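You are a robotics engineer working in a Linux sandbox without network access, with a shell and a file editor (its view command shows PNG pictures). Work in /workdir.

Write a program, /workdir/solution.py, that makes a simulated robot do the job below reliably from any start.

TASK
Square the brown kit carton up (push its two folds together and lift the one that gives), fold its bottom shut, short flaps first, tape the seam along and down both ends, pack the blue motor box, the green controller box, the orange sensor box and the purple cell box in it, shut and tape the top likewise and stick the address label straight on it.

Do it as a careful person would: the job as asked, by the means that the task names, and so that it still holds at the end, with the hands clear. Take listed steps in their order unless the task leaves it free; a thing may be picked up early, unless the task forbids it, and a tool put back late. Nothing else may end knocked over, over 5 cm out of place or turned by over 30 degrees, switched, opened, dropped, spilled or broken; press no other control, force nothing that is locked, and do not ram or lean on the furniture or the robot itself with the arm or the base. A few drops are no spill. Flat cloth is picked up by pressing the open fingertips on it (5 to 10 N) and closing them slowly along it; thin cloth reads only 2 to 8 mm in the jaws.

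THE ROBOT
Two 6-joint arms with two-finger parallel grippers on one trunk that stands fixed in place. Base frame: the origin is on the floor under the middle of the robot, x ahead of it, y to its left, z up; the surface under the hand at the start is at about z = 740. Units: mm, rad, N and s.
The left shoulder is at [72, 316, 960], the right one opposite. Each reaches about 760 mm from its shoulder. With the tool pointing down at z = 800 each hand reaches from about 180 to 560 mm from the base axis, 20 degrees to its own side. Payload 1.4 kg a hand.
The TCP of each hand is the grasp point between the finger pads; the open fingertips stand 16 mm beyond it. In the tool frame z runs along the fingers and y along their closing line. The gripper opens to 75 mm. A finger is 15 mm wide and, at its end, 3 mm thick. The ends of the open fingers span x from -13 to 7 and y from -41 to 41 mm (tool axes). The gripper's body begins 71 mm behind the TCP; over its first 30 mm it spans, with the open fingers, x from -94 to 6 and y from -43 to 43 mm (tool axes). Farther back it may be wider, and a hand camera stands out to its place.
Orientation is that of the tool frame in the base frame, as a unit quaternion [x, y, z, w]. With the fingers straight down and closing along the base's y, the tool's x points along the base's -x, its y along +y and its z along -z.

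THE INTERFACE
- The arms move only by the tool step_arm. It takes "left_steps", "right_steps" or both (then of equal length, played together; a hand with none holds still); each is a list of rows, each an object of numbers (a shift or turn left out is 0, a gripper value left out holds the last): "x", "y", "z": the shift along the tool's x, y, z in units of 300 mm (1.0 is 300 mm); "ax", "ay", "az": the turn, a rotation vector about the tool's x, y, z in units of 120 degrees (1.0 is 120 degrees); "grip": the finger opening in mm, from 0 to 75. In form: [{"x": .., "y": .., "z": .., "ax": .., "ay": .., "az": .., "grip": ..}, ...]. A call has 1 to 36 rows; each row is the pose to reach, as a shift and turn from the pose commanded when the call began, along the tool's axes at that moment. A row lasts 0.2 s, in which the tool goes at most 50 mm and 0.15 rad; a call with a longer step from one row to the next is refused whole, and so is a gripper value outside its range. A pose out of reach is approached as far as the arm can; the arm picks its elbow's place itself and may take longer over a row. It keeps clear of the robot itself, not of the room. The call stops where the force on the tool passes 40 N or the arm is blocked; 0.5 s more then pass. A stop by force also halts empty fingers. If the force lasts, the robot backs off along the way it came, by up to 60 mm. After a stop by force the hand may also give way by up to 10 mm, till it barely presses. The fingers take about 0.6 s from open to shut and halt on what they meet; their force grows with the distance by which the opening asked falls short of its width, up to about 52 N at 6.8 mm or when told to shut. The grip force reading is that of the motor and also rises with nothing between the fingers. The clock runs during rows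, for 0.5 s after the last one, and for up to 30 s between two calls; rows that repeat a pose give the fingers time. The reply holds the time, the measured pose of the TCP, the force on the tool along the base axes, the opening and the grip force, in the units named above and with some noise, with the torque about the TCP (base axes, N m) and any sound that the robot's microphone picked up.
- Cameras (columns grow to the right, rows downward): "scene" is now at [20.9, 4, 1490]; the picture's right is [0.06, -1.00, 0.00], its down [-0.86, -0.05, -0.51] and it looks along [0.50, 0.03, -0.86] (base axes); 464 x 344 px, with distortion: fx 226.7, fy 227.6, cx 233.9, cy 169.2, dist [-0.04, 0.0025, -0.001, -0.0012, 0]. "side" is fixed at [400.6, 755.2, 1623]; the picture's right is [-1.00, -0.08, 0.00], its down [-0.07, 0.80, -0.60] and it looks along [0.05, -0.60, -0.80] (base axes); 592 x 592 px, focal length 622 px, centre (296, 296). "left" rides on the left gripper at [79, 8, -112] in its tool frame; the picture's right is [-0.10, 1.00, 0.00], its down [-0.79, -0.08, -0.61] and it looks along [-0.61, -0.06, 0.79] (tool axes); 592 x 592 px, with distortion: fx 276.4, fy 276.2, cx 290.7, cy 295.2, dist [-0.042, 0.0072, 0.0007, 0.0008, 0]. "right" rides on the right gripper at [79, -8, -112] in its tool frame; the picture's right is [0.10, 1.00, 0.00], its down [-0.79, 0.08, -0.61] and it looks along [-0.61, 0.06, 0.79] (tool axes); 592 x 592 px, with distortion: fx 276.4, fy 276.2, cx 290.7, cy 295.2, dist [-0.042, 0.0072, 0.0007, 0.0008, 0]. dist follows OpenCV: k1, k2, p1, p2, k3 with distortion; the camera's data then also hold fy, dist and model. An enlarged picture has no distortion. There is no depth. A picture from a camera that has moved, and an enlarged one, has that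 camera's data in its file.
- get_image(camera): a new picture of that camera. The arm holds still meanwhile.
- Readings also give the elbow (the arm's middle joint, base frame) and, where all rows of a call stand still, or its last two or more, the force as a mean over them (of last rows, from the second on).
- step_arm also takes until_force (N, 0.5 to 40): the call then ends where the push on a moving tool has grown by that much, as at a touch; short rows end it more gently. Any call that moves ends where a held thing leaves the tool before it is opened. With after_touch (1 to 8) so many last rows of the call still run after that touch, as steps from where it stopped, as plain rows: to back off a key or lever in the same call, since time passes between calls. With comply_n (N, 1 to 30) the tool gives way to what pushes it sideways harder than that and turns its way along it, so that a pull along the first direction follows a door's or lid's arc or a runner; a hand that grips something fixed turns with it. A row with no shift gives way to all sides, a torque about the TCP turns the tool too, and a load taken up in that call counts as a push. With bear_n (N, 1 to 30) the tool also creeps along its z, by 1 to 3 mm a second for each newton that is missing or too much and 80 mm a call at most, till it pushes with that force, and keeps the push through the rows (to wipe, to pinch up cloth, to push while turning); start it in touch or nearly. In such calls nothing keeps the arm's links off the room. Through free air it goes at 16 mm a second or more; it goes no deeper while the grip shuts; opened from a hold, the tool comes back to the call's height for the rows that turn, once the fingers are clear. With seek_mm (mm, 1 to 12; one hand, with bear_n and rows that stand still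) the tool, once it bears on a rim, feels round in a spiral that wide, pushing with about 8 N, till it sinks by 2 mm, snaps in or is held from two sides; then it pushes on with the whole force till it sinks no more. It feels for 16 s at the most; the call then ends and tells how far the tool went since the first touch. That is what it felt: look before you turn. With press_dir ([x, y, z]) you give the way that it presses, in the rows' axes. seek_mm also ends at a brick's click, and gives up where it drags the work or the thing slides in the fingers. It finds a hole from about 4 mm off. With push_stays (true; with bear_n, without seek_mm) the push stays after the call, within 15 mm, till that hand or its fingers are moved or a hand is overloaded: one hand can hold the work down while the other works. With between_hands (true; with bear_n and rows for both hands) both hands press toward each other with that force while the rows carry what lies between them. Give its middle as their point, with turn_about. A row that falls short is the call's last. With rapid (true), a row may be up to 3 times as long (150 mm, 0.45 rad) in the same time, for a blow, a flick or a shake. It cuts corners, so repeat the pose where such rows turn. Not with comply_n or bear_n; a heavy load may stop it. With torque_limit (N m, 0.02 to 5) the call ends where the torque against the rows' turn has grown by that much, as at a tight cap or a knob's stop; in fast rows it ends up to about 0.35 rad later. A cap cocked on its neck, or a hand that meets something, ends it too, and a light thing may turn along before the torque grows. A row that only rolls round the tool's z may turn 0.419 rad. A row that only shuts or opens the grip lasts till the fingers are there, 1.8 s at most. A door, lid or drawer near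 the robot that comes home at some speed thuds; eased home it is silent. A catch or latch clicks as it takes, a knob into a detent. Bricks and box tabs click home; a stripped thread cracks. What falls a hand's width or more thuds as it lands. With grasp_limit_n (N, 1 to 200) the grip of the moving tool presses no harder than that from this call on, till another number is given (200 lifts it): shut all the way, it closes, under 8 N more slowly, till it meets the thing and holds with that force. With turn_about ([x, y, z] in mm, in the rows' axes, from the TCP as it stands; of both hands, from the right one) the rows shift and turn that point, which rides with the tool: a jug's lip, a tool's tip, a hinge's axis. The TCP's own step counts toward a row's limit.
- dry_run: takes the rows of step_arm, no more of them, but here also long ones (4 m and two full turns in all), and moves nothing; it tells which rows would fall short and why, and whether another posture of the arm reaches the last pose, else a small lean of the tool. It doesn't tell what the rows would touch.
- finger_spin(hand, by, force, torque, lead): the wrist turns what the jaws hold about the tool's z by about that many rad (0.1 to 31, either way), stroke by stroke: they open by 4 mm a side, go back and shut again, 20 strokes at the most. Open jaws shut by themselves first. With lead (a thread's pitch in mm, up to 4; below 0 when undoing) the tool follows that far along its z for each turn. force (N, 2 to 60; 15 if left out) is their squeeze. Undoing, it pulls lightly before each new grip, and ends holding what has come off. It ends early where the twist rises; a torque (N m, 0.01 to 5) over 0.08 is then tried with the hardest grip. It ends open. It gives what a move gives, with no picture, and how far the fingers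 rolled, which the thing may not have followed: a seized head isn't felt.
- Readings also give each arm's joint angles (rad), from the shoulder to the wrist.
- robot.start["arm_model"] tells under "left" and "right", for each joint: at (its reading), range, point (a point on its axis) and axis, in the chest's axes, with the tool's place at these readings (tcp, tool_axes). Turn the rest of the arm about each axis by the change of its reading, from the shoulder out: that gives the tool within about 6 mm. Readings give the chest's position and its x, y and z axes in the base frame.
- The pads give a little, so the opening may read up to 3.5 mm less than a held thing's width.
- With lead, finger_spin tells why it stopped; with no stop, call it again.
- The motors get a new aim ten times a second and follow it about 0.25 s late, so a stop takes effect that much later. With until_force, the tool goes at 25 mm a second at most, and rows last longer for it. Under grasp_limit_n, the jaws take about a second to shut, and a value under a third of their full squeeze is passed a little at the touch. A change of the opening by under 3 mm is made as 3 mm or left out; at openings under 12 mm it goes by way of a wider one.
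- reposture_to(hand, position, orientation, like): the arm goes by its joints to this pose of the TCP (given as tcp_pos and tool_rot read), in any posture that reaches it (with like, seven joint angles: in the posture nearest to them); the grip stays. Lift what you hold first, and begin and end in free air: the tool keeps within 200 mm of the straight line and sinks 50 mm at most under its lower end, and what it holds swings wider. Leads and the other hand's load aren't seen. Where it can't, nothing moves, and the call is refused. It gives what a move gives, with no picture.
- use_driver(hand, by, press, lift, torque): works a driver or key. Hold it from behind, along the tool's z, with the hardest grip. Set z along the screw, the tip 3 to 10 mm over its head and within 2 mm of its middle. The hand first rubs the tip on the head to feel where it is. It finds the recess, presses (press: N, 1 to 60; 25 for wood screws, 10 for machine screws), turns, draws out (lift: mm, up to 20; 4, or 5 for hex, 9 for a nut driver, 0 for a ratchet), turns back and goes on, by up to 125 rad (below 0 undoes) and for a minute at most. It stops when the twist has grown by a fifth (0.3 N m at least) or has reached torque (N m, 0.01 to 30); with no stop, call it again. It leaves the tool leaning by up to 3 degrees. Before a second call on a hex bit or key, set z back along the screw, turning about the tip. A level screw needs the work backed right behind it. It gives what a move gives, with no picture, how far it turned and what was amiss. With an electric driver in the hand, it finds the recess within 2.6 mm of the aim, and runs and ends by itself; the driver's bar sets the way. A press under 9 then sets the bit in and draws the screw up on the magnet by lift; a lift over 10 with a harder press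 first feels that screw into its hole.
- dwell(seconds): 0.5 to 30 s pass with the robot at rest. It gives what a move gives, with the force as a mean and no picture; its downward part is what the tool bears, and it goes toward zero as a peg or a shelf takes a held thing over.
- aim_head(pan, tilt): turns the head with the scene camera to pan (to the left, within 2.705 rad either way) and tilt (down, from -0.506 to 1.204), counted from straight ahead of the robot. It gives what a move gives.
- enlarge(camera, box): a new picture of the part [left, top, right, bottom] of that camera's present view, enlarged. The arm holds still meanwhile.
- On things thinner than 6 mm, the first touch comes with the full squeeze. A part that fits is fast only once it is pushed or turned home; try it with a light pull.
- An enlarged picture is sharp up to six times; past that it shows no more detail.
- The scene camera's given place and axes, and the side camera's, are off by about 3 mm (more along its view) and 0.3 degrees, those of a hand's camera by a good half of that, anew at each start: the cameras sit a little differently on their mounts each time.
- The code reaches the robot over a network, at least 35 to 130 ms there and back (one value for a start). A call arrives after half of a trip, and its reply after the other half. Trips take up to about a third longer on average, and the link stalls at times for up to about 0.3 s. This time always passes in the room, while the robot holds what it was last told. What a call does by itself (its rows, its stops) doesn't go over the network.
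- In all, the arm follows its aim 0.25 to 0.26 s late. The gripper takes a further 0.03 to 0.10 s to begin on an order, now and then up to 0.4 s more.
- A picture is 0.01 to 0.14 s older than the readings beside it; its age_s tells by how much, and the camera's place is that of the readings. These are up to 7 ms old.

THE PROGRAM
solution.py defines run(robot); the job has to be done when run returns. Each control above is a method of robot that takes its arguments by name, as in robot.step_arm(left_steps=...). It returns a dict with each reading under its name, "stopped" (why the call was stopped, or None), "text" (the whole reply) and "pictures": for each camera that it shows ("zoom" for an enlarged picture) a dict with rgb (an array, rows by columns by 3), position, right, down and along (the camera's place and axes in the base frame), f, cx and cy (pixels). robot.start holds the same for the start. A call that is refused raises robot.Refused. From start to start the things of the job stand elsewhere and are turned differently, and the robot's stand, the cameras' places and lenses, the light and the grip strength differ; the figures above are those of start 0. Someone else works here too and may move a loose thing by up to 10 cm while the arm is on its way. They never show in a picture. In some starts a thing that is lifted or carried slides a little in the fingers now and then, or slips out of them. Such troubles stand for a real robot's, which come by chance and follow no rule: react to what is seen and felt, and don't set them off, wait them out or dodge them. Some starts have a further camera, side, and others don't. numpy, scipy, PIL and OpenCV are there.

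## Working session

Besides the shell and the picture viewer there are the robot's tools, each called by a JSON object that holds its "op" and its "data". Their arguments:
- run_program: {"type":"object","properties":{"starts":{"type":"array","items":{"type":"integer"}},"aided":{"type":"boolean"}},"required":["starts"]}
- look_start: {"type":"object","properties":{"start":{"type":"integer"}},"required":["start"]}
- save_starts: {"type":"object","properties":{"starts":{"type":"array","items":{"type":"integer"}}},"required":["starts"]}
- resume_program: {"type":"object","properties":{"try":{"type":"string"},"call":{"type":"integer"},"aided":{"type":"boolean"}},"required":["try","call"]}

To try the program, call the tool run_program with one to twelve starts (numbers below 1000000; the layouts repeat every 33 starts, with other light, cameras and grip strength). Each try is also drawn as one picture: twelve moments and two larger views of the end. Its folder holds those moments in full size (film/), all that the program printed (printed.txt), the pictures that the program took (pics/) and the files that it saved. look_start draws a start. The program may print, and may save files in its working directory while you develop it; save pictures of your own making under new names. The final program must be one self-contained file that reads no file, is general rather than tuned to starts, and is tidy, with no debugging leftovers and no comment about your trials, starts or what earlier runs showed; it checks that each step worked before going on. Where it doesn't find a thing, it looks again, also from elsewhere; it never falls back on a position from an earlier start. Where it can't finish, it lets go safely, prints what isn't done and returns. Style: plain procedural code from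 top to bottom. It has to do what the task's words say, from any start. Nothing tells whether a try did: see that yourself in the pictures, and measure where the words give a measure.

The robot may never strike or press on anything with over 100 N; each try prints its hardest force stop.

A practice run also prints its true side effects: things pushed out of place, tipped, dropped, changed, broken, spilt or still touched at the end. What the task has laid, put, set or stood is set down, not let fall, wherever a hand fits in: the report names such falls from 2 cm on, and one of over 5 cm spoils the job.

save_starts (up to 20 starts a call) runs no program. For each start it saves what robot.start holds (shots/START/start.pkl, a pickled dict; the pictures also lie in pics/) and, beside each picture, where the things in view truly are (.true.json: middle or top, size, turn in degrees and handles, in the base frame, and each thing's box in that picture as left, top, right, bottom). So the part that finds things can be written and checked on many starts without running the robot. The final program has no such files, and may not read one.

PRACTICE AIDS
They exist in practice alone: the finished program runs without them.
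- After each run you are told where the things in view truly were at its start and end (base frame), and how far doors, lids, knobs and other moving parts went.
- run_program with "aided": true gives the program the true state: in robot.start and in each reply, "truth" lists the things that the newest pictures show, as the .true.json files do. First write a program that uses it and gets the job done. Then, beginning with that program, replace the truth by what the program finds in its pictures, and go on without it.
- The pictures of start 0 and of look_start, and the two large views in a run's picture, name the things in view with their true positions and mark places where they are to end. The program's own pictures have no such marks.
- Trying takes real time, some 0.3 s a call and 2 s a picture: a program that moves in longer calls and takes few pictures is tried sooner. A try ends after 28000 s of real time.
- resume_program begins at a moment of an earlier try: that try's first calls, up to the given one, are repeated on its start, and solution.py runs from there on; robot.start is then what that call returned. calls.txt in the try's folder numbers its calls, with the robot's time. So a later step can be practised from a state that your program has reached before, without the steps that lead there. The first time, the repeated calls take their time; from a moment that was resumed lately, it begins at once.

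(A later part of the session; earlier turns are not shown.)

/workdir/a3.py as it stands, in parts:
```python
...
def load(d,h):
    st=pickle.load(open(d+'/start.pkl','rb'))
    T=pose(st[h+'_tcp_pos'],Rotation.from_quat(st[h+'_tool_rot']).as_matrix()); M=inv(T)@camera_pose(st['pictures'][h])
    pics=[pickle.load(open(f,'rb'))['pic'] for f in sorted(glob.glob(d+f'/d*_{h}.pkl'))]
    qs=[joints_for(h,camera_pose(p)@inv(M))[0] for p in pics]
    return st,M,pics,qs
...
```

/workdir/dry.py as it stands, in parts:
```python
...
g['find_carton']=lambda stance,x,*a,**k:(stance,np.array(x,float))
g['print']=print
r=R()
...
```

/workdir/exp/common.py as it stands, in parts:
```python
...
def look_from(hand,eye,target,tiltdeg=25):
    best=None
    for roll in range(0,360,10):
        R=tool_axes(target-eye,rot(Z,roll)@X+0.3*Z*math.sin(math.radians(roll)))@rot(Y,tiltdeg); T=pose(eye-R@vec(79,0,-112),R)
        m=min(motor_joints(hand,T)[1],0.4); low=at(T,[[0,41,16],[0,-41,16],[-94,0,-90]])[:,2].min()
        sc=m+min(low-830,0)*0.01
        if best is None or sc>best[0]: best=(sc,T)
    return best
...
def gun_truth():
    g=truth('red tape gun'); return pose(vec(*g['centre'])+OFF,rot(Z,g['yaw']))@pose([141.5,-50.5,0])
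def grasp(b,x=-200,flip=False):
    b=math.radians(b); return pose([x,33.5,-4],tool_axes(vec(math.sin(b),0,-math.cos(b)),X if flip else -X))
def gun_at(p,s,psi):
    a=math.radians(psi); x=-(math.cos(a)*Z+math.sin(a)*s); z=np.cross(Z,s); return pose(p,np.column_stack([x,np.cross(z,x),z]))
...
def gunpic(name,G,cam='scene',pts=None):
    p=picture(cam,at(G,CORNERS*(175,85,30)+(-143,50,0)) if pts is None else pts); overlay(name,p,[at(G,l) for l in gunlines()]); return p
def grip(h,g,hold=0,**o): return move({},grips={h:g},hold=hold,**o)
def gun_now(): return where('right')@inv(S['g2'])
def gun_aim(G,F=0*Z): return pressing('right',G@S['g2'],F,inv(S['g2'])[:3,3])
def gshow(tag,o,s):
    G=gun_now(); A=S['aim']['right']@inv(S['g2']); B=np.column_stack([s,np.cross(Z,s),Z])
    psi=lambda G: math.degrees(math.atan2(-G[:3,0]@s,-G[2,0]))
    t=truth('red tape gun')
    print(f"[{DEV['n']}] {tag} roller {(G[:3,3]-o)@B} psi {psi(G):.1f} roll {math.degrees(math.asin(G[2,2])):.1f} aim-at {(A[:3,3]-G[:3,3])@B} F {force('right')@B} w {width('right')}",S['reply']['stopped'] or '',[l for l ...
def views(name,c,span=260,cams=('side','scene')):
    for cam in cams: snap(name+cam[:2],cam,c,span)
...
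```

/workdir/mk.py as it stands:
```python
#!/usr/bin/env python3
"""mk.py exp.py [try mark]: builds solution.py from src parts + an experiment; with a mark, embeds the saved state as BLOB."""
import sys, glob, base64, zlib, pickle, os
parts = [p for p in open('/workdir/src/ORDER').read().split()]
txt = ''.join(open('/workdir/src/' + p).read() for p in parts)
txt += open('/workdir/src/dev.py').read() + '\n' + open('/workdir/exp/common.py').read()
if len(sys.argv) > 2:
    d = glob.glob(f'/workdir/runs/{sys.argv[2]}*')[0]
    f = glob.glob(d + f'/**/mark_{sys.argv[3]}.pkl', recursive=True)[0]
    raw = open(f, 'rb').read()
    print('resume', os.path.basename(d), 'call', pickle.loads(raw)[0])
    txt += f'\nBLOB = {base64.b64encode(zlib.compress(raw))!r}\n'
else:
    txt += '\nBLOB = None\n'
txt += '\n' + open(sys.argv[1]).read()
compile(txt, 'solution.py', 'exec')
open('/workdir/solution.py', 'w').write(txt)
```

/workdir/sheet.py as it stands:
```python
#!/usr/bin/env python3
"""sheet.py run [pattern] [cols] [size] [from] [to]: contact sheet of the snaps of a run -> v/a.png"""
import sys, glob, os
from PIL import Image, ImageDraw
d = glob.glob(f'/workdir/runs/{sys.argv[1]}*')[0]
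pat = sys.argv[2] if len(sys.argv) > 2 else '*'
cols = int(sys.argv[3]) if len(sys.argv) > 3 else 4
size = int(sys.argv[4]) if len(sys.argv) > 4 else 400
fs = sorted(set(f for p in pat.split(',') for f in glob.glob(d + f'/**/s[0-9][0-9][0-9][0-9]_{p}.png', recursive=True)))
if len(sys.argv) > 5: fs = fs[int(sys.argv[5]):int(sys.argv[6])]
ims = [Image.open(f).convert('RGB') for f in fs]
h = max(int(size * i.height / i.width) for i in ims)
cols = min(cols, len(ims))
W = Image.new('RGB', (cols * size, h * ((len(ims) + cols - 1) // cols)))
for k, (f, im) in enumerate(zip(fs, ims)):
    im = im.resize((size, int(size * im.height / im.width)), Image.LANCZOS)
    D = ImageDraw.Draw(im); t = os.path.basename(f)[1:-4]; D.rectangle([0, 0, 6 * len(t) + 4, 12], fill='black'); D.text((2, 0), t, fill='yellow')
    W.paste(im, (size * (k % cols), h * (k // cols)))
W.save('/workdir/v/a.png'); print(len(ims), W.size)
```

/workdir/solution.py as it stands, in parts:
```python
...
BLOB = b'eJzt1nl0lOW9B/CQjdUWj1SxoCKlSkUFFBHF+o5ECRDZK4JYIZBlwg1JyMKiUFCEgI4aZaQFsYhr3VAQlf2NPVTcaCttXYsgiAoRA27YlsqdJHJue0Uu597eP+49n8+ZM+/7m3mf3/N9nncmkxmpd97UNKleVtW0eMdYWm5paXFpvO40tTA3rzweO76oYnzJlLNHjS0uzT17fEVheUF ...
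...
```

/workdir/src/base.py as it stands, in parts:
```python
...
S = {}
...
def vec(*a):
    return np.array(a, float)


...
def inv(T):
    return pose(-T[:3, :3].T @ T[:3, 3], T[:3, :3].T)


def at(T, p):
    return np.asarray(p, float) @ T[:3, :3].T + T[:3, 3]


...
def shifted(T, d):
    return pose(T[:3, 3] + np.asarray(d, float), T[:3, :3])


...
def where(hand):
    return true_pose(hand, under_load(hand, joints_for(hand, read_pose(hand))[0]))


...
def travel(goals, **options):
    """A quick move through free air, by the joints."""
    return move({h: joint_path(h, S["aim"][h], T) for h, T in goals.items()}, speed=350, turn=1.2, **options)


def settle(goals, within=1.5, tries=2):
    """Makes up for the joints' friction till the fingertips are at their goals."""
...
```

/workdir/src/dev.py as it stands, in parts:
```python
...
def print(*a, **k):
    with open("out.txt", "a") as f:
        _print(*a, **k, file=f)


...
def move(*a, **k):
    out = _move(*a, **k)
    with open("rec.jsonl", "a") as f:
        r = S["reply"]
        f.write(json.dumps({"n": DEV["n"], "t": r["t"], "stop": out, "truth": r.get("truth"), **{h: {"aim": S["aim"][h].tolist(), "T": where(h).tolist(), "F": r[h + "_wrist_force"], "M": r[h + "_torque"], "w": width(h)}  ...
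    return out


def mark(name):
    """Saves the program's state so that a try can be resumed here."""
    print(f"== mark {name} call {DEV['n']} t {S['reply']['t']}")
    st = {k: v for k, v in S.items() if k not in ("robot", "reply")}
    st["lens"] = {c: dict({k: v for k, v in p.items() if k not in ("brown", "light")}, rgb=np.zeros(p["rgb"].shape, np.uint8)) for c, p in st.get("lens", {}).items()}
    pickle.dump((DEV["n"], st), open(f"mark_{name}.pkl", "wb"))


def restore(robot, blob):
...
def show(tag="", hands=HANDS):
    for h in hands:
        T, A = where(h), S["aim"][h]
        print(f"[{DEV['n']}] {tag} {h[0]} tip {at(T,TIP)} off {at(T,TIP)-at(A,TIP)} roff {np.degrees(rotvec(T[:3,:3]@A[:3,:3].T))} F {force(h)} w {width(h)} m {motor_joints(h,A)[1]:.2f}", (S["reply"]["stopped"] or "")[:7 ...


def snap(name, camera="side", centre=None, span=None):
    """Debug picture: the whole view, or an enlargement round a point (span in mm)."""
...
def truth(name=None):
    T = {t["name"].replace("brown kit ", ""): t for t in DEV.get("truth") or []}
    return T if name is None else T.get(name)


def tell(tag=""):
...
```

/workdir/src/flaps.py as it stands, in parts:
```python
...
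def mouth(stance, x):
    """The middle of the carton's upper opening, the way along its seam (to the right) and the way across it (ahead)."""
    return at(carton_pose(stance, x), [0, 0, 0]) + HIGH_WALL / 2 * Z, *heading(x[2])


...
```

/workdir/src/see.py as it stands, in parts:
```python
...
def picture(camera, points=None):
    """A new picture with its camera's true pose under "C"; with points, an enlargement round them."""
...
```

```bash
cd /workdir; cat runs/061_start45/out.txt; ./sheet.py 061 '*' 5 300
```

```text
[146] edge carton ([362.0, 0.0, 866.0], -89.0, 90) bbf=6.0 bw=91.7 fbf=35.7 lbf=99.5 ltf=1.2 lw=88.3 rbf=99.2 rw=88.3
[148] {'right': ([1.0, 11.0], [7.1, 0.7], [-1.0, 3.0, 6.0])} -0.6 carton ([365.0, -1.0, 866.0], -89.0, 90) bbf=10.1 bw=91.6 fbf=44.8 lbf=99.5 ltf=1.2 lw=88.4 rbf=99.2 rw=88.4
[150] {'right': ([-2.0, 2.0], [6.7, 0.8], [-4.0, 1.0, 3.0])} -1.1 carton ([365.0, -1.0, 866.0], -89.0, 90) bbf=10.1 bw=91.7 fbf=47.4 lbf=99.5 ltf=1.2 lw=88.3 rbf=99.2 rw=88.3
[152] {'right': ([-1.0, -1.0], [6.5, 0.8], [1.0, 1.0, 5.0])} -1.4 carton ([366.0, -1.0, 866.0], -89.0, 90) bbf=8.1 bw=91.7 fbf=66.4 lbf=99.5 ltf=1.2 lw=88.3 rbf=99.2 rw=88.3
[154] {'right': ([11.0, -2.0], [8.0, 0.9], [1.0, 1.0, 7.0])} -1.1 carton ([364.0, -1.0, 866.0], -89.0, 90) bbf=2.6 bw=91.7 fbf=83.6 lbf=99.5 ltf=1.2 lw=88.3 rbf=99.2 rw=88.3
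[155] braced l tip [511.6  71.4 964. ] off [-0.7  0.1 -6.1] roff [0.3 0.5 0.4] F [ 2.4 -0.3 -0.4] w 42.6 m 0.51 
[155] braced r tip [419.9  43.9 928. ] off [40.2 46.8 79.6] roff [ 13.7 -11.5   0.8] F [ 0.1 -0.8 13.6] w 0.0 m 0.84 
[157] {'left': ([-8.0, 6.0], [6.4, 0.3], [10.0, -1.0, 0.0])} -0.2 carton ([365.0, -1.0, 866.0], -89.0, 90) bbf=11.9 bw=91.7 fbf=90.7 lbf=99.5 ltf=1.2 lw=88.3 rbf=99.2 rw=88.3
[159] {'left': ([1.0, 8.0], [6.9, 1.3], [12.0, -3.0, 2.0])} -0.1 carton ([362.0, -1.0, 866.0], -89.0, 90) bbf=13.6 bw=91.7 fbf=90.7 ftf=3.1 lbf=99.5 ltf=1.2 lw=88.3 rbf=99.2 rw=88.3
[161] {'left': ([11.0, 9.0], [7.9, 2.5], [11.0, 0.0, 4.0])} 0.2 carton ([358.0, -1.0, 866.0], -88.0, 90) bbf=18.1 bw=91.6 fbf=90.7 ftf=6.1 lbf=99.5 ltf=1.2 lw=88.4 rbf=99.1 rw=88.4
[163] {'left': ([8.0, 8.0], [8.6, 3.0], [10.0, -0.0, 1.0])} 0.7 carton ([358.0, -1.0, 866.0], -88.0, 90) bbf=23.7 bw=91.6 fbf=90.7 ftf=6.1 lbf=99.5 ltf=1.2 lw=88.4 rbf=99.1 rw=88.4
[165] {'left': ([4.0, 4.0], [8.8, 3.0], [5.0, -1.0, 4.0])} 1.0 carton ([359.0, -1.0, 866.0], -88.0, 90) bbf=59.2 bw=91.6 fbf=90.7 ftf=5.3 lbf=99.5 ltf=1.2 lw=88.4 rbf=99.1 rw=88.4
[167] {'left': ([3.0, -0.0], [9.3, 2.9], [1.0, -1.0, 8.0])} 1.1 carton ([360.0, -1.0, 866.0], -88.0, 90) bbf=90.4 bw=91.6 fbf=90.7 ftf=4.9 lbf=100.4 ltf=1.2 lw=88.4 rbf=99.1 rw=88.4
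[168] both l tip [444.8  72.6 925.5] off [ 49.7 -41.1  72.9] roff [-13.5 -14.2  -2.4] F [ 2.3 -0.1 20. ] w 42.8 m 0.62 
[168] both r tip [416.5  44.8 926.7] off [17.2 26.2 46.2] roff [ 8.2 -5.4  1.2] F [-3.  -0.5  4.5] w 0.0 m 0.81 
[170] held l tip [444.6  72.1 926. ] off [ 49.5 -41.5  73.4] roff [-13.7 -14.2  -2.3] F [ 2.1  0.9 19. ] w 42.8 m 0.62 
[171]  carton ([360.0, -1.0, 866.0], -88.0, 90) bbf=90.7 bw=91.6 fbf=90.7 ftf=4.9 lbf=100.4 ltf=1.2 lw=88.4 rbf=99.1
== mark held call 171 t 205.6
11 (1500, 900)
```

View /workdir/v/a.png

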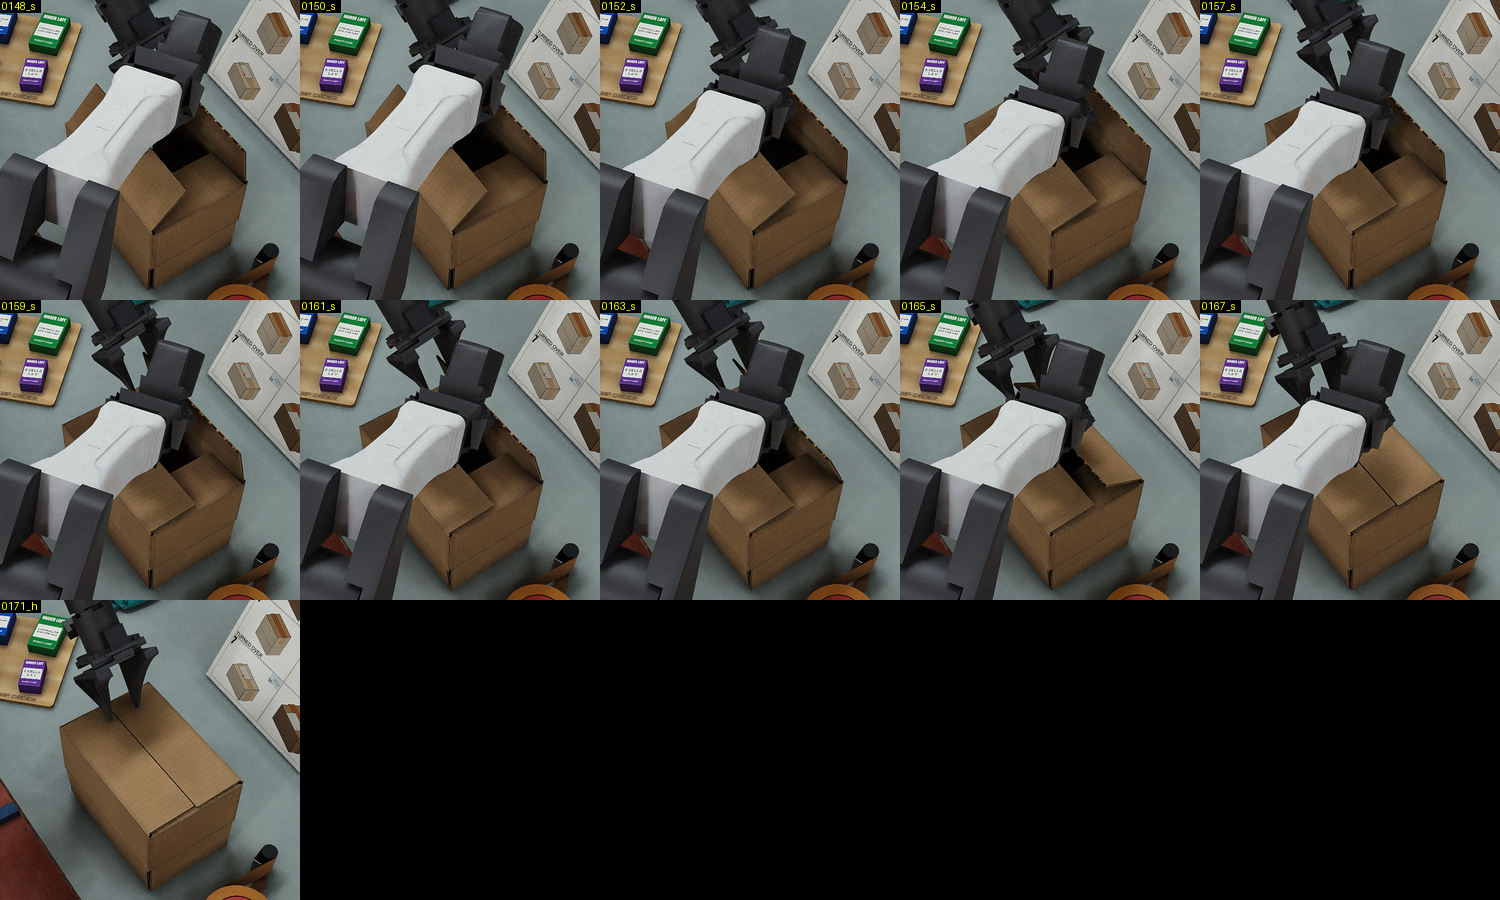

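```bash
cd /workdir; cat > exp/t1.py <<'E'
def run(robot):
    restore(robot,BLOB); x=vec(437,0,-88.3,90); o,u,w=mouth('bottom up',x); s=-u
    picture('scene'); G2=gun_truth(); print(G2[:3,3], truth('red tape gun'))
    g2=grasp(15,-200,True); T=G2@g2
    travel({'right':shifted(T,70*Z)},grips={'right':50})
    move({'right':T},speed=100); settle({'right':T}); show('at',['right'])
    grip('right',0); show('shut',['right'])
    S['g2']=inv(G2)@where('right'); S['G2']=G2
    S['load']['right']=(4.4,at(inv(S['g2']),[-112,42,-3]))
    move({'right':shifted(T,110*Z)},speed=100); show('lifted',['right'])
    e=o+113.5*u+2*Z
    def G(d,h,psi): return gun_at(e+d*s+h*Z,s,psi)
    travel({'right':gun_aim(G(-55,-30,-10))},hold=2); gshow('near',e,s)
    gunpic('near',gun_now()); views('near',e)
    S['e']=e; S['s']=s
    mark('near')
    move({'right':[gun_aim(G(-25,-45,-10)),gun_aim(G(-12,-45,-10)),gun_aim(G(-12,-45,-10),7*s)]},speed=60); gshow('wall',e,s); views('wall',e); tell()
    mark('wall')
    move({'right':gun_aim(G(-12,-10,-10),7*s+1*Z)},speed=50); gshow('up',e,s); views('up',e); tell()
    move({'right':[gun_aim(G(-9,9,0),5*s-5*Z),gun_aim(G(0,12,0),2*s-10*Z),gun_aim(G(25,12,0),2*s-12*Z)]},speed=50); gshow('over',e,s); views('over',e); tell()
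    move({'right':gun_aim(G(90,12,0),2*s-12*Z)},speed=50); gshow('along',e,s); views('along',e+40*s); tell()
    print(truth().keys())
    mark('along')
E
./mk.py exp/t1.py 061 held; sed -i "s/^g\['print'\]=print/g['print']=print; g['picture']=lambda *a,**k: None; g['gun_truth']=lambda: g['pose']([428,-266,769],g['rot']([0,0,1],60))@g['pose']([141.5,-50.5,0]); g['truth']=lambda *a: {}/" dry.py; ./dry.py -v
```

```text
resume 061_start45 call 171
[ 542.5 -168.7  769. ] {}
172 r m 0.29 q [-32.   2. 111.  72.  89. -26.]
173 r m 0.29 q [-18.  25. 115.  41.  75. 101.]
174 r m 0.29 q [-18.  35. 119.  27.  75. 101.]
175 r m 0.29 q [-18.  35. 119.  27.  75. 101.]
176 r m 0.29 q [-18.  31. 117.  30.  71. 101.]
177 r m 0.41 q [-15.  16. 111.  45.  73.  94.]
178 r m 0.83 q [  9. -20. 128.  -8.  95.  11.]
179 r m 0.79 q [ 16. -18. 130. -12. 102.  12.]
180 r m 0.84 q [ 21. -18. 127. -15.  96.  24.]
181 r m 0.98 q [ 23. -18. 119.  -6.  99.  21.]
182 r m 0.87 q [ 44.   3. 102.  21. 128.  13.]
dict_keys([])
dry ok, t 21
```

{"op": "resume_program", "data": {"try": "061_start45", "call": 171, "aided": true}}

```text
start 45: the program crashed; ended at 206 s after 1 calls; force stops 0; side effects: kit carton back bottom is still touched; kit carton front bottom is still touched; picture: runs/062_start45/film.png
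truly, at the start (base frame, mm): brown kit carton middle [479.0, 34.0, 742.0], turned -90.0 degrees; blue motor box middle [431.0, 501.0, 762.0], turned -42.0 degrees; brown kit carton inside top [435.0, 34.0, 818.0], turned -90.0 degrees; green controller box middle [499.0, 429.0, 759.0], turned -49.0 degrees; orange sensor box middle [354.0, 425.0, 760.0], turned -51.0 degrees; purple cell box middle [424.0, 353.0, 759.0], turned -40.0 degrees; address label middle [529.0, -450.0, 815.0], turned -90.0 degrees; red tape gun middle [476.0, -295.0, 769.0], turned 0.0 degrees; label feeder middle [555.0, -450.0, 777.0], turned -90.0 degrees; brown kit carton right bottom flap middle [394.0, -151.0, 744.0], turned to -0.0 degrees (shut 90.0, open 0.0); order board middle [425.0, 425.0, 744.0], turned -45.0 degrees; brown kit carton back bottom flap middle [390.0, -116.0, 751.0], turned to 0.0 degrees (shut 90.0, open 0.0); brown kit carton right wall middle [479.0, -151.0, 744.0], turned to 2.0 degrees (shut 90.0, open 0.0); brown kit carton back wall middle [479.0, -116.0, 751.0], turned to 178.0 degrees (shut 90.0, open 0.0); brown kit carton back top flap middle [568.0, -116.0, 751.0], turned to 0.0 degrees (shut 90.0, open 0.0)
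truly, at the end (base frame, mm): brown kit carton middle [360.0, -1.0, 866.0], turned -88.0 degrees; blue motor box middle [431.0, 501.0, 762.0], turned -42.0 degrees; brown kit carton inside top [437.0, 2.0, 911.0], turned -88.0 degrees; green controller box middle [499.0, 429.0, 759.0], turned -49.0 degrees; orange sensor box middle [354.0, 425.0, 760.0], turned -51.0 degrees; purple cell box middle [424.0, 353.0, 759.0], turned -40.0 degrees; address label middle [529.0, -450.0, 815.0], turned -90.0 degrees; brown kit carton left bottom flap middle [433.0, 74.0, 906.0], turned to 100.4 degrees (shut 90.0, open 0.0); brown kit carton left wall middle [433.0, 112.0, 866.0], turned to 88.4 degrees (shut 90.0, open 0.0); brown kit carton back bottom flap middle [475.0, -1.0, 917.0], turned to 90.7 degrees (shut 90.0, open 0.0); brown kit carton front bottom flap middle [398.0, 1.0, 917.0], turned to 90.7 degrees (shut 90.0, open 0.0); brown kit carton back wall middle [514.0, 0.0, 866.0], turned to 91.6 degrees (shut 90.0, open 0.0); brown kit carton left top flap middle [433.0, 111.0, 781.0], turned to 1.2 degrees (shut 90.0, open 0.0); brown kit carton right bottom flap middle [440.0, -74.0, 907.0], turned to 99.1 degrees (shut 90.0, open 0.0); brown kit carton back top flap middle [513.0, 0.0, 778.0], turned to 0.6 degrees (shut 90.0, open 0.0); brown kit carton front top flap middle [363.0, -1.0, 778.0], turned to 4.9 degrees (shut 90.0, open 0.0)
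truly, parts that move: brown kit carton right bottom flap turns from 90 (shut) to 0 (open) degrees: -0 at the start, -0 to 99.2 on the way, 99.1 at the end; brown kit carton back bottom flap turns from 90 (shut) to 0 (open) degrees: 0 at the start, 0 to 90.7 on the way, 90.7 at the end; brown kit carton right wall turns from 90 (shut) to 0 (open) degrees: 2 at the start, 2 to 88.9 on the way, 88.4 at the end; brown kit carton back wall turns from 90 (shut) to 0 (open) degrees: 178 at the start, 91.1 to 178 on the way, 91.6 at the end; brown kit carton back top flap turns from 90 (shut) to 0 (open) degrees: 0 at the start, 0 to 0.8 on the way, 0.6 at the end; brown kit carton left bottom flap turns from 90 (shut) to 0 (open) degrees: 99.5 at the start, 99.5 to 100.4 on the way, 100.4 at the end; brown kit carton front bottom flap turns from 90 (shut) to 0 (open) degrees: 0.1 at the start, 0.1 to 90.7 on the way, 90.7 at the end; brown kit carton left wall turns from 90 (shut) to 0 (open) degrees: 88.9 at the start, 88.3 to 88.9 on the way, 88.4 at the end
Traceback (most recent call last):
  File "solution.py", line 1215, in run
    picture('scene'); G2=gun_truth(); print(G2[:3,3], truth('red tape gun'))
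                         ~~~~~~~~~^^
  File "solution.py", line 1122, in gun_truth
    g=truth('red tape gun'); return pose(vec(*g['centre'])+OFF,rot(Z,g['yaw']))@pose([141.5,-50.5,0])
                                              ~^^^^^^^^^^
TypeError: 'NoneType' object is not subscriptable
```

```bash
cd /workdir; cat runs/062_start45/out.txt; ./sheet.py 062 '*' 4 380
```

```text
cat: runs/062_start45/out.txt: No such file or directory
Traceback (most recent call last):
  File "/workdir/./sheet.py", line 12, in <module>
    h = max(int(size * i.height / i.width) for i in ims)
ValueError: max() iterable argument is empty
```

View /workdir/v/a.png

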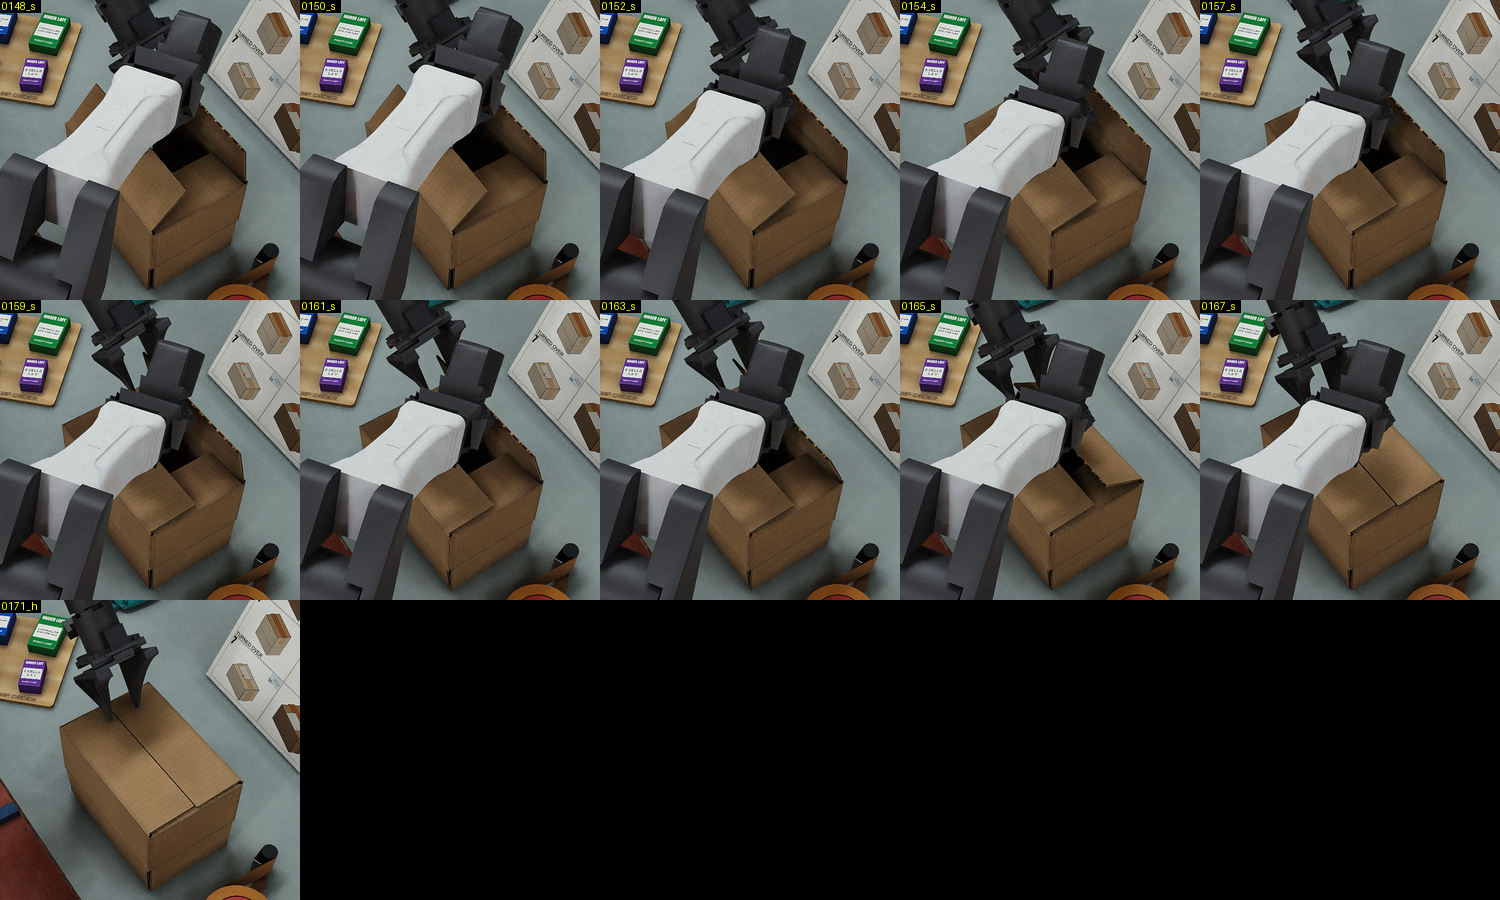

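```bash
cd /workdir; ls runs/062_start45 runs/062_start45/pics; python3 -c "
import pickle; n,s=pickle.load(open('runs/061_start45/mark_held.pkl','rb')); print(s.keys()); print(s.get('G2'))"; grep -h "tape gun" runs/022_start45/out.txt | head -3;  grep -o "red tape gun[^}]*" runs/05*/rec.jsonl | tail -2
```

```text
runs/062_start45:
calls.txt
film
film.png
log.txt
pics
printed.txt
solution.py

runs/062_start45/pics:
214_zoom.json
214_zoom.png
215_scene.json
215_scene.png
dict_keys(['error', 'sent', 'aim', 'given mount', 'mount', 'lens', 'carton', 'devcams', 'load', 'flaps', 'x'])
None
{'name': 'red tape gun', 'centre': [465.0, -292.0, 789.0], 'size': [307.0, 125.0, 58.0], 'yaw': -1.0, 'tilt': 3, 'foot_top_z': [752.0, 826.0], 'handles': [[371.0, -309.0, 794.0]]}
{'name': 'red tape gun', 'centre': [423.0, -271.0, 769.0], 'size': [307.0, 125.0, 58.0], 'yaw': 60.0, 'tilt': 0, 'foot_top_z': [740.0, 798.0], 'handles': [[391.0, -361.0, 769.0]]}
{'name': 'red tape gun', 'centre': [444.0, -113.0, 1052.0], 'size': [307.0, 125.0, 58.0], 'yaw': -100.0, 'tilt': 84, 'foot_top_z': [887.0, 1216.0], 'handles': [[441.0, -78.0, 1140.0]]}
```

View /workdir/runs/062_start45/film.png

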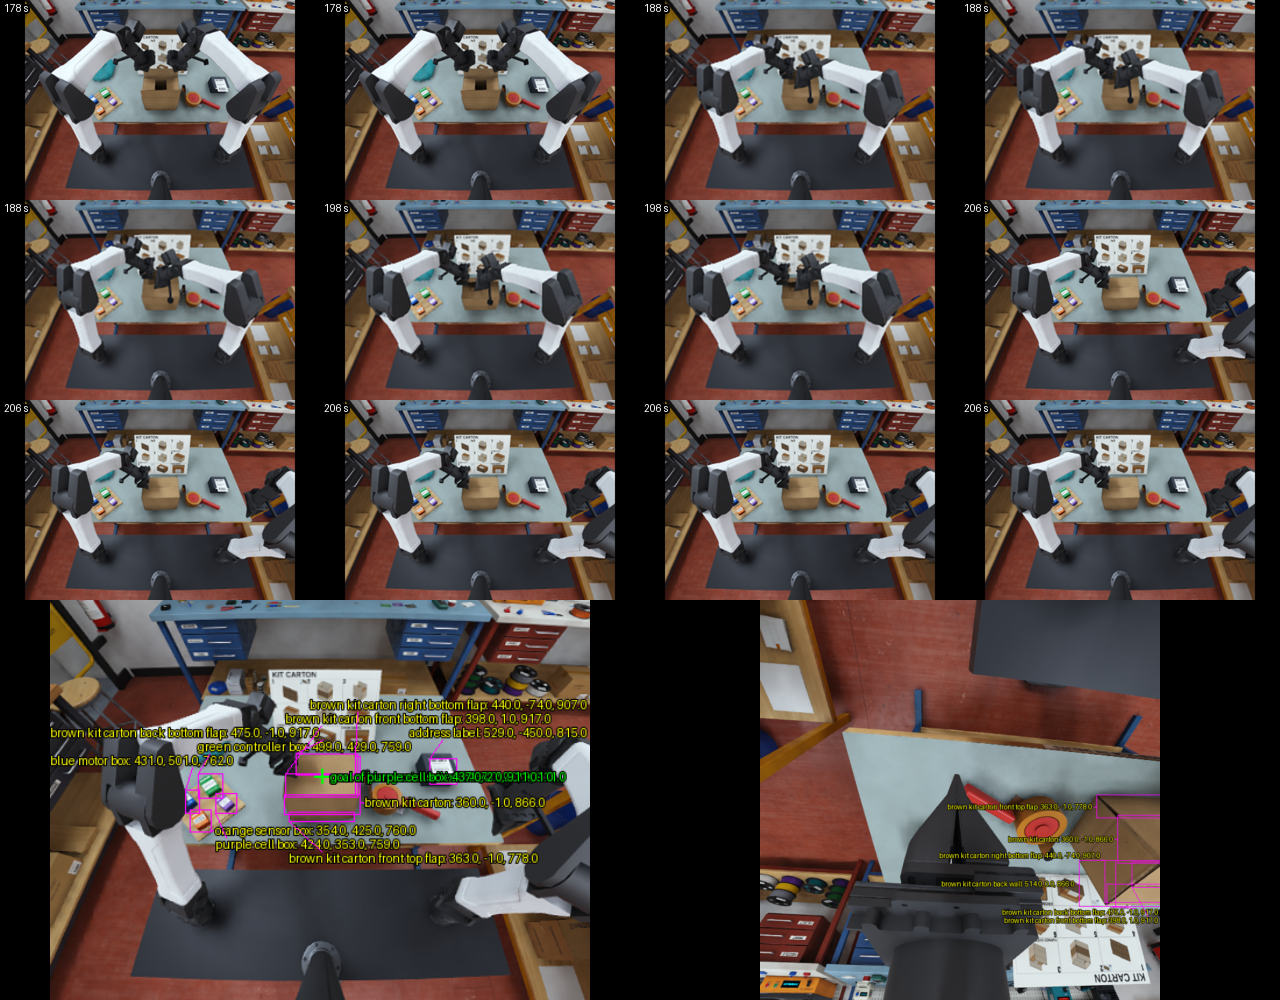

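```bash
cd /workdir; sed -i "s/    picture('scene'); G2=gun_truth(); print(G2\[:3,3\], truth('red tape gun'))/    G2=pose(vec(423,-271,769)+OFF,rot(Z,60))@pose([141.5,-50.5,0]); gunpic('rest',G2)/" exp/t1.py; ./mk.py exp/t1.py 061 held
```

```text
resume 061_start45 call 171
```

{"op": "resume_program", "data": {"try": "061_start45", "call": 171, "aided": true}}

```text
start 45: the program ran to its end; ended at 233 s after 25 calls; force stops 0; side effects: kit carton back bottom is still touched; kit carton front bottom is still touched; camp gun is still touched; picture: runs/063_start45/film.png
truly, at the start (base frame, mm): brown kit carton middle [479.0, 34.0, 742.0], turned -90.0 degrees; blue motor box middle [431.0, 501.0, 762.0], turned -42.0 degrees; brown kit carton inside top [435.0, 34.0, 818.0], turned -90.0 degrees; green controller box middle [499.0, 429.0, 759.0], turned -49.0 degrees; orange sensor box middle [354.0, 425.0, 760.0], turned -51.0 degrees; purple cell box middle [424.0, 353.0, 759.0], turned -40.0 degrees; address label middle [529.0, -450.0, 815.0], turned -90.0 degrees; red tape gun middle [476.0, -295.0, 769.0], turned 0.0 degrees; label feeder middle [555.0, -450.0, 777.0], turned -90.0 degrees; brown kit carton right bottom flap middle [394.0, -151.0, 744.0], turned to -0.0 degrees (shut 90.0, open 0.0); order board middle [425.0, 425.0, 744.0], turned -45.0 degrees; brown kit carton back bottom flap middle [390.0, -116.0, 751.0], turned to 0.0 degrees (shut 90.0, open 0.0); brown kit carton right wall middle [479.0, -151.0, 744.0], turned to 2.0 degrees (shut 90.0, open 0.0); brown kit carton back wall middle [479.0, -116.0, 751.0], turned to 178.0 degrees (shut 90.0, open 0.0); brown kit carton back top flap middle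 [568.0, -116.0, 751.0], turned to 0.0 degrees (shut 90.0, open 0.0)
truly, at the end (base frame, mm): brown kit carton middle [359.0, 3.0, 866.0], turned -88.0 degrees; blue motor box middle [431.0, 501.0, 762.0], turned -42.0 degrees; brown kit carton inside top [436.0, 5.0, 911.0], turned -88.0 degrees; green controller box middle [499.0, 429.0, 759.0], turned -49.0 degrees; orange sensor box middle [354.0, 425.0, 760.0], turned -51.0 degrees; purple cell box middle [424.0, 353.0, 759.0], turned -40.0 degrees; address label middle [529.0, -450.0, 815.0], turned -90.0 degrees; brown kit carton left bottom flap middle [433.0, 78.0, 906.0], turned to 101.3 degrees (shut 90.0, open 0.0); brown kit carton left wall middle [433.0, 115.0, 866.0], turned to 88.7 degrees (shut 90.0, open 0.0); red tape gun middle [434.0, -74.0, 1070.0], turned 98.0 degrees; brown kit carton back bottom flap middle [474.0, 3.0, 917.0], turned to 90.8 degrees (shut 90.0, open 0.0); brown kit carton front bottom flap middle [397.0, 4.0, 916.0], turned to 90.8 degrees (shut 90.0, open 0.0); brown kit carton back wall middle [513.0, 4.0, 866.0], turned to 91.3 degrees (shut 90.0, open 0.0); brown kit carton left top flap middle [433.0, 114.0, 781.0], turned to 1.2 degrees (shut 90.0, open 0.0); brown kit carton right bottom flap middle [438.0, -71.0, 906.0], turned to 101.1 degrees (shut 90.0, open 0.0); brown kit carton back top flap middle [512.0, 4.0, 778.0], turned to 0.3 degrees (shut 90.0, open 0.0)
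truly, parts that move: brown kit carton right bottom flap turns from 90 (shut) to 0 (open) degrees: -0 at the start, -0 to 101.1 on the way, 101.1 at the end; brown kit carton back bottom flap turns from 90 (shut) to 0 (open) degrees: 0 at the start, 0 to 90.8 on the way, 90.8 at the end; brown kit carton right wall turns from 90 (shut) to 0 (open) degrees: 2 at the start, 2 to 2 on the way, 2 at the end; brown kit carton back wall turns from 90 (shut) to 0 (open) degrees: 178 at the start, 91.3 to 178 on the way, 91.3 at the end; brown kit carton back top flap turns from 90 (shut) to 0 (open) degrees: 0 at the start, 0 to 0.7 on the way, 0.3 at the end; brown kit carton left bottom flap turns from 90 (shut) to 0 (open) degrees: 100.4 at the start, 100.4 to 101.3 on the way, 101.3 at the end; brown kit carton left wall turns from 90 (shut) to 0 (open) degrees: 88.4 at the start, 88.4 to 88.7 on the way, 88.7 at the end; brown kit carton front bottom flap turns from 90 (shut) to 0 (open) degrees: 90.7 at the start, 90.7 to 90.8 on the way, 90.8 at the end
```

```bash
cd /workdir; cat runs/063_start45/out.txt; ./sheet.py 063 '*' 4 380
```

```text
[176] at r tip [ 414.2 -324.3  748.2] off [2.9 1.  2.3] roff [-0.  -0.1 -0.1] F [ 1.3 -0.1  0.5] w 49.9 m 0.27 
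[177] shut r tip [ 412.6 -324.   747.3] off [1.3 1.3 1.4] roff [-0.  -0.1 -0.1] F [ 0.7 -0.1  1.2] w 21.9 m 0.27 
[178] lifted r tip [ 413.6 -322.9  856.4] off [ 0.   1.7 -2.4] roff [ 0.  -0.   0.4] F [ 0.6 -0.1 -5.8] w 21.9 m 0.27 
[180] near roller [-51.6  -6.9 -25.2] psi -10.5 roll -0.7 aim-at [-3.4  6.8 -4.8] F [-1.9 -0.9 -3.8] w 21.9  []
== mark near call 184 t 220.0
[185] wall roller [ -6.    0.9 -41.4] psi -11.4 roll -0.1 aim-at [81.7  8.  38.3] F [-9.6  3.8 -6.6] w 21.9  ['heard: rip']
[187]  carton ([361.0, 0.0, 867.0], -88.0, 90) bbf=90.7 bw=91.5 fbf=90.7 lbf=100.4 ltf=1.2 lw=88.5 rbf=99.1
== mark wall call 187 t 223.5
[188] up roller [56.2 -4.8 28.8] psi -20.6 roll -3.9 aim-at [23.3  7.6 14.6] F [ 0.7 -0.1 -5.2] w 21.9  ['heard: rip']
[190]  carton ([359.0, 3.0, 866.0], -88.0, 90) bbf=90.7 bw=91.4 fbf=90.8 lbf=100.4 ltf=1.2 lw=88.6 rbf=99.2
[191] over roller [45.7  8.1 13.1] psi -3.7 roll 0.7 aim-at [-51.6  82.6 -86.7] F [-1.4  3.   8.4] w 21.9  []
[193]  carton ([359.0, 3.0, 866.0], -88.0, 90) bbf=90.7 bw=91.3 fbf=90.8 lbf=101.3 ltf=1.2 lw=88.7 rbf=99.5
[194] along roller [100.7  -0.8  13.6] psi -1.9 roll -0.2 aim-at [-45.9  78.6 -86.3] F [-4.4  2.5  6.2] w 21.9  ['heard: rip, rip']
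[196]  carton ([359.0, 3.0, 866.0], -88.0, 90) bbf=90.8 bw=91.3 fbf=90.8 lbf=101.3 ltf=1.2 lw=88.7 rbf=101.1
dict_keys(['carton', 'blue motor box', 'carton inside', 'green controller box', 'orange sensor box', 'purple cell box', 'address label', 'carton left bottom flap', 'carton left wall', 'red tape gun', 'carton back bottom flap', 'carton front bottom flap', 'carton back wall', 'carton left top flap', 'carton right bottom flap', 'carton back top flap'])
== mark along call 196 t 232.1
12 (1520, 1140)
```

View /workdir/v/a.png

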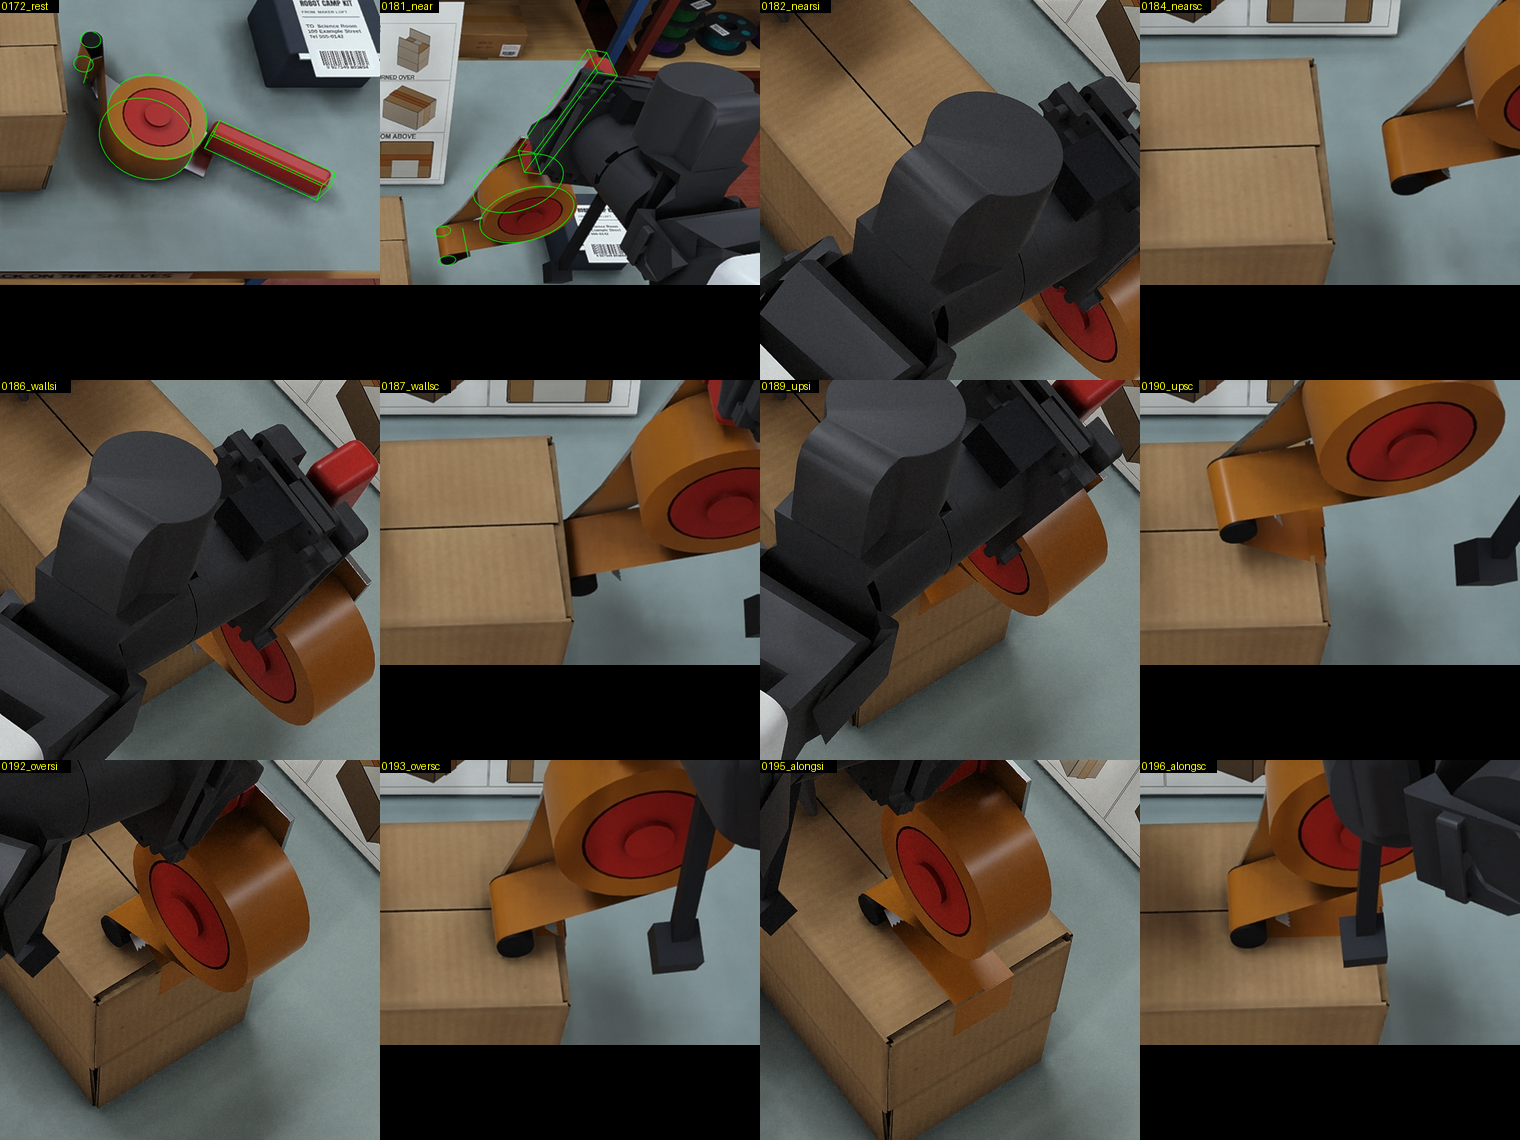

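```bash
cd /workdir; cat > exp/t2.py <<'E'
def run(robot):
    restore(robot,BLOB); e=S['e']; s=S['s']; w=np.cross(s,Z); f=e+227*s
    L=where('left'); move({'left':[L,shifted(L,30*Z+30*s),shifted(L,40*Z+150*s)]},speed=150)
    m,V=look_from('left',vec(330,400,900),f-30*Z); print(m)
    travel({'left':V},grips={'left':75}); views('free',e+100*s,330,('side',)); tell()
    def G(d,h,psi): return gun_at(f+d*s+h*Z+8*w,s,psi)
    def look(n):
        gshow(n,f,s); snap(n,'left',f-10*Z,260); snap(n,'scene',f-30*s,300); tell()
    move({'right':[gun_aim(G(-100,12,0),2*s-9*Z),gun_aim(G(-25,12,20),2*s-9*Z)]},speed=50); look('top')
    mark('top')
    move({'right':[gun_aim(G(0,12,40),1.5*s-7*Z),gun_aim(G(9,8,50),-4*Z),gun_aim(G(11,-5,58),-1*s-2*Z)]},speed=40); look('corner')
    move({'right':[gun_aim(G(10,-55,62),-1.5*s-2*Z)]},speed=40); look('down')
    mark('down')
    move({'right':[gun_aim(G(16,-55,35),-1.5*s-2*Z)]},speed=40,turn=0.4); look('t35')
    move({'right':[gun_aim(G(22,-58,15),-1.5*s-3*Z)]},speed=40,turn=0.4); look('t15')
    move({'right':[gun_aim(G(50,-58,15),-2*Z)]},speed=40,turn=0.4); look('off')
    mark('off')
E
./mk.py exp/t2.py 063 along; ./dry.py -v
```

```text
resume 063_start45 call 196
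197 l m 0.26 q [ -3.  25.  93.  73.  61. -92.]
0.4
198 l m 0.38 q [ -7.  20. 101.  66.  53. -92.]
199 r m 0.02 q [ 62.  53.  25.  46. 147.  10.]
TROUBLE the right hand can't reach [ 414.  183. 1035.] with joints [ 67.  68.  13.  49. 157.  -1.] [('run', "move({'right':[gun_aim(G(0,12,40),1.5*s-7*Z),gun_aim(G(9,8,50),-4*Z),g"), ('move', 'out = _move(*a, **k)')]
```

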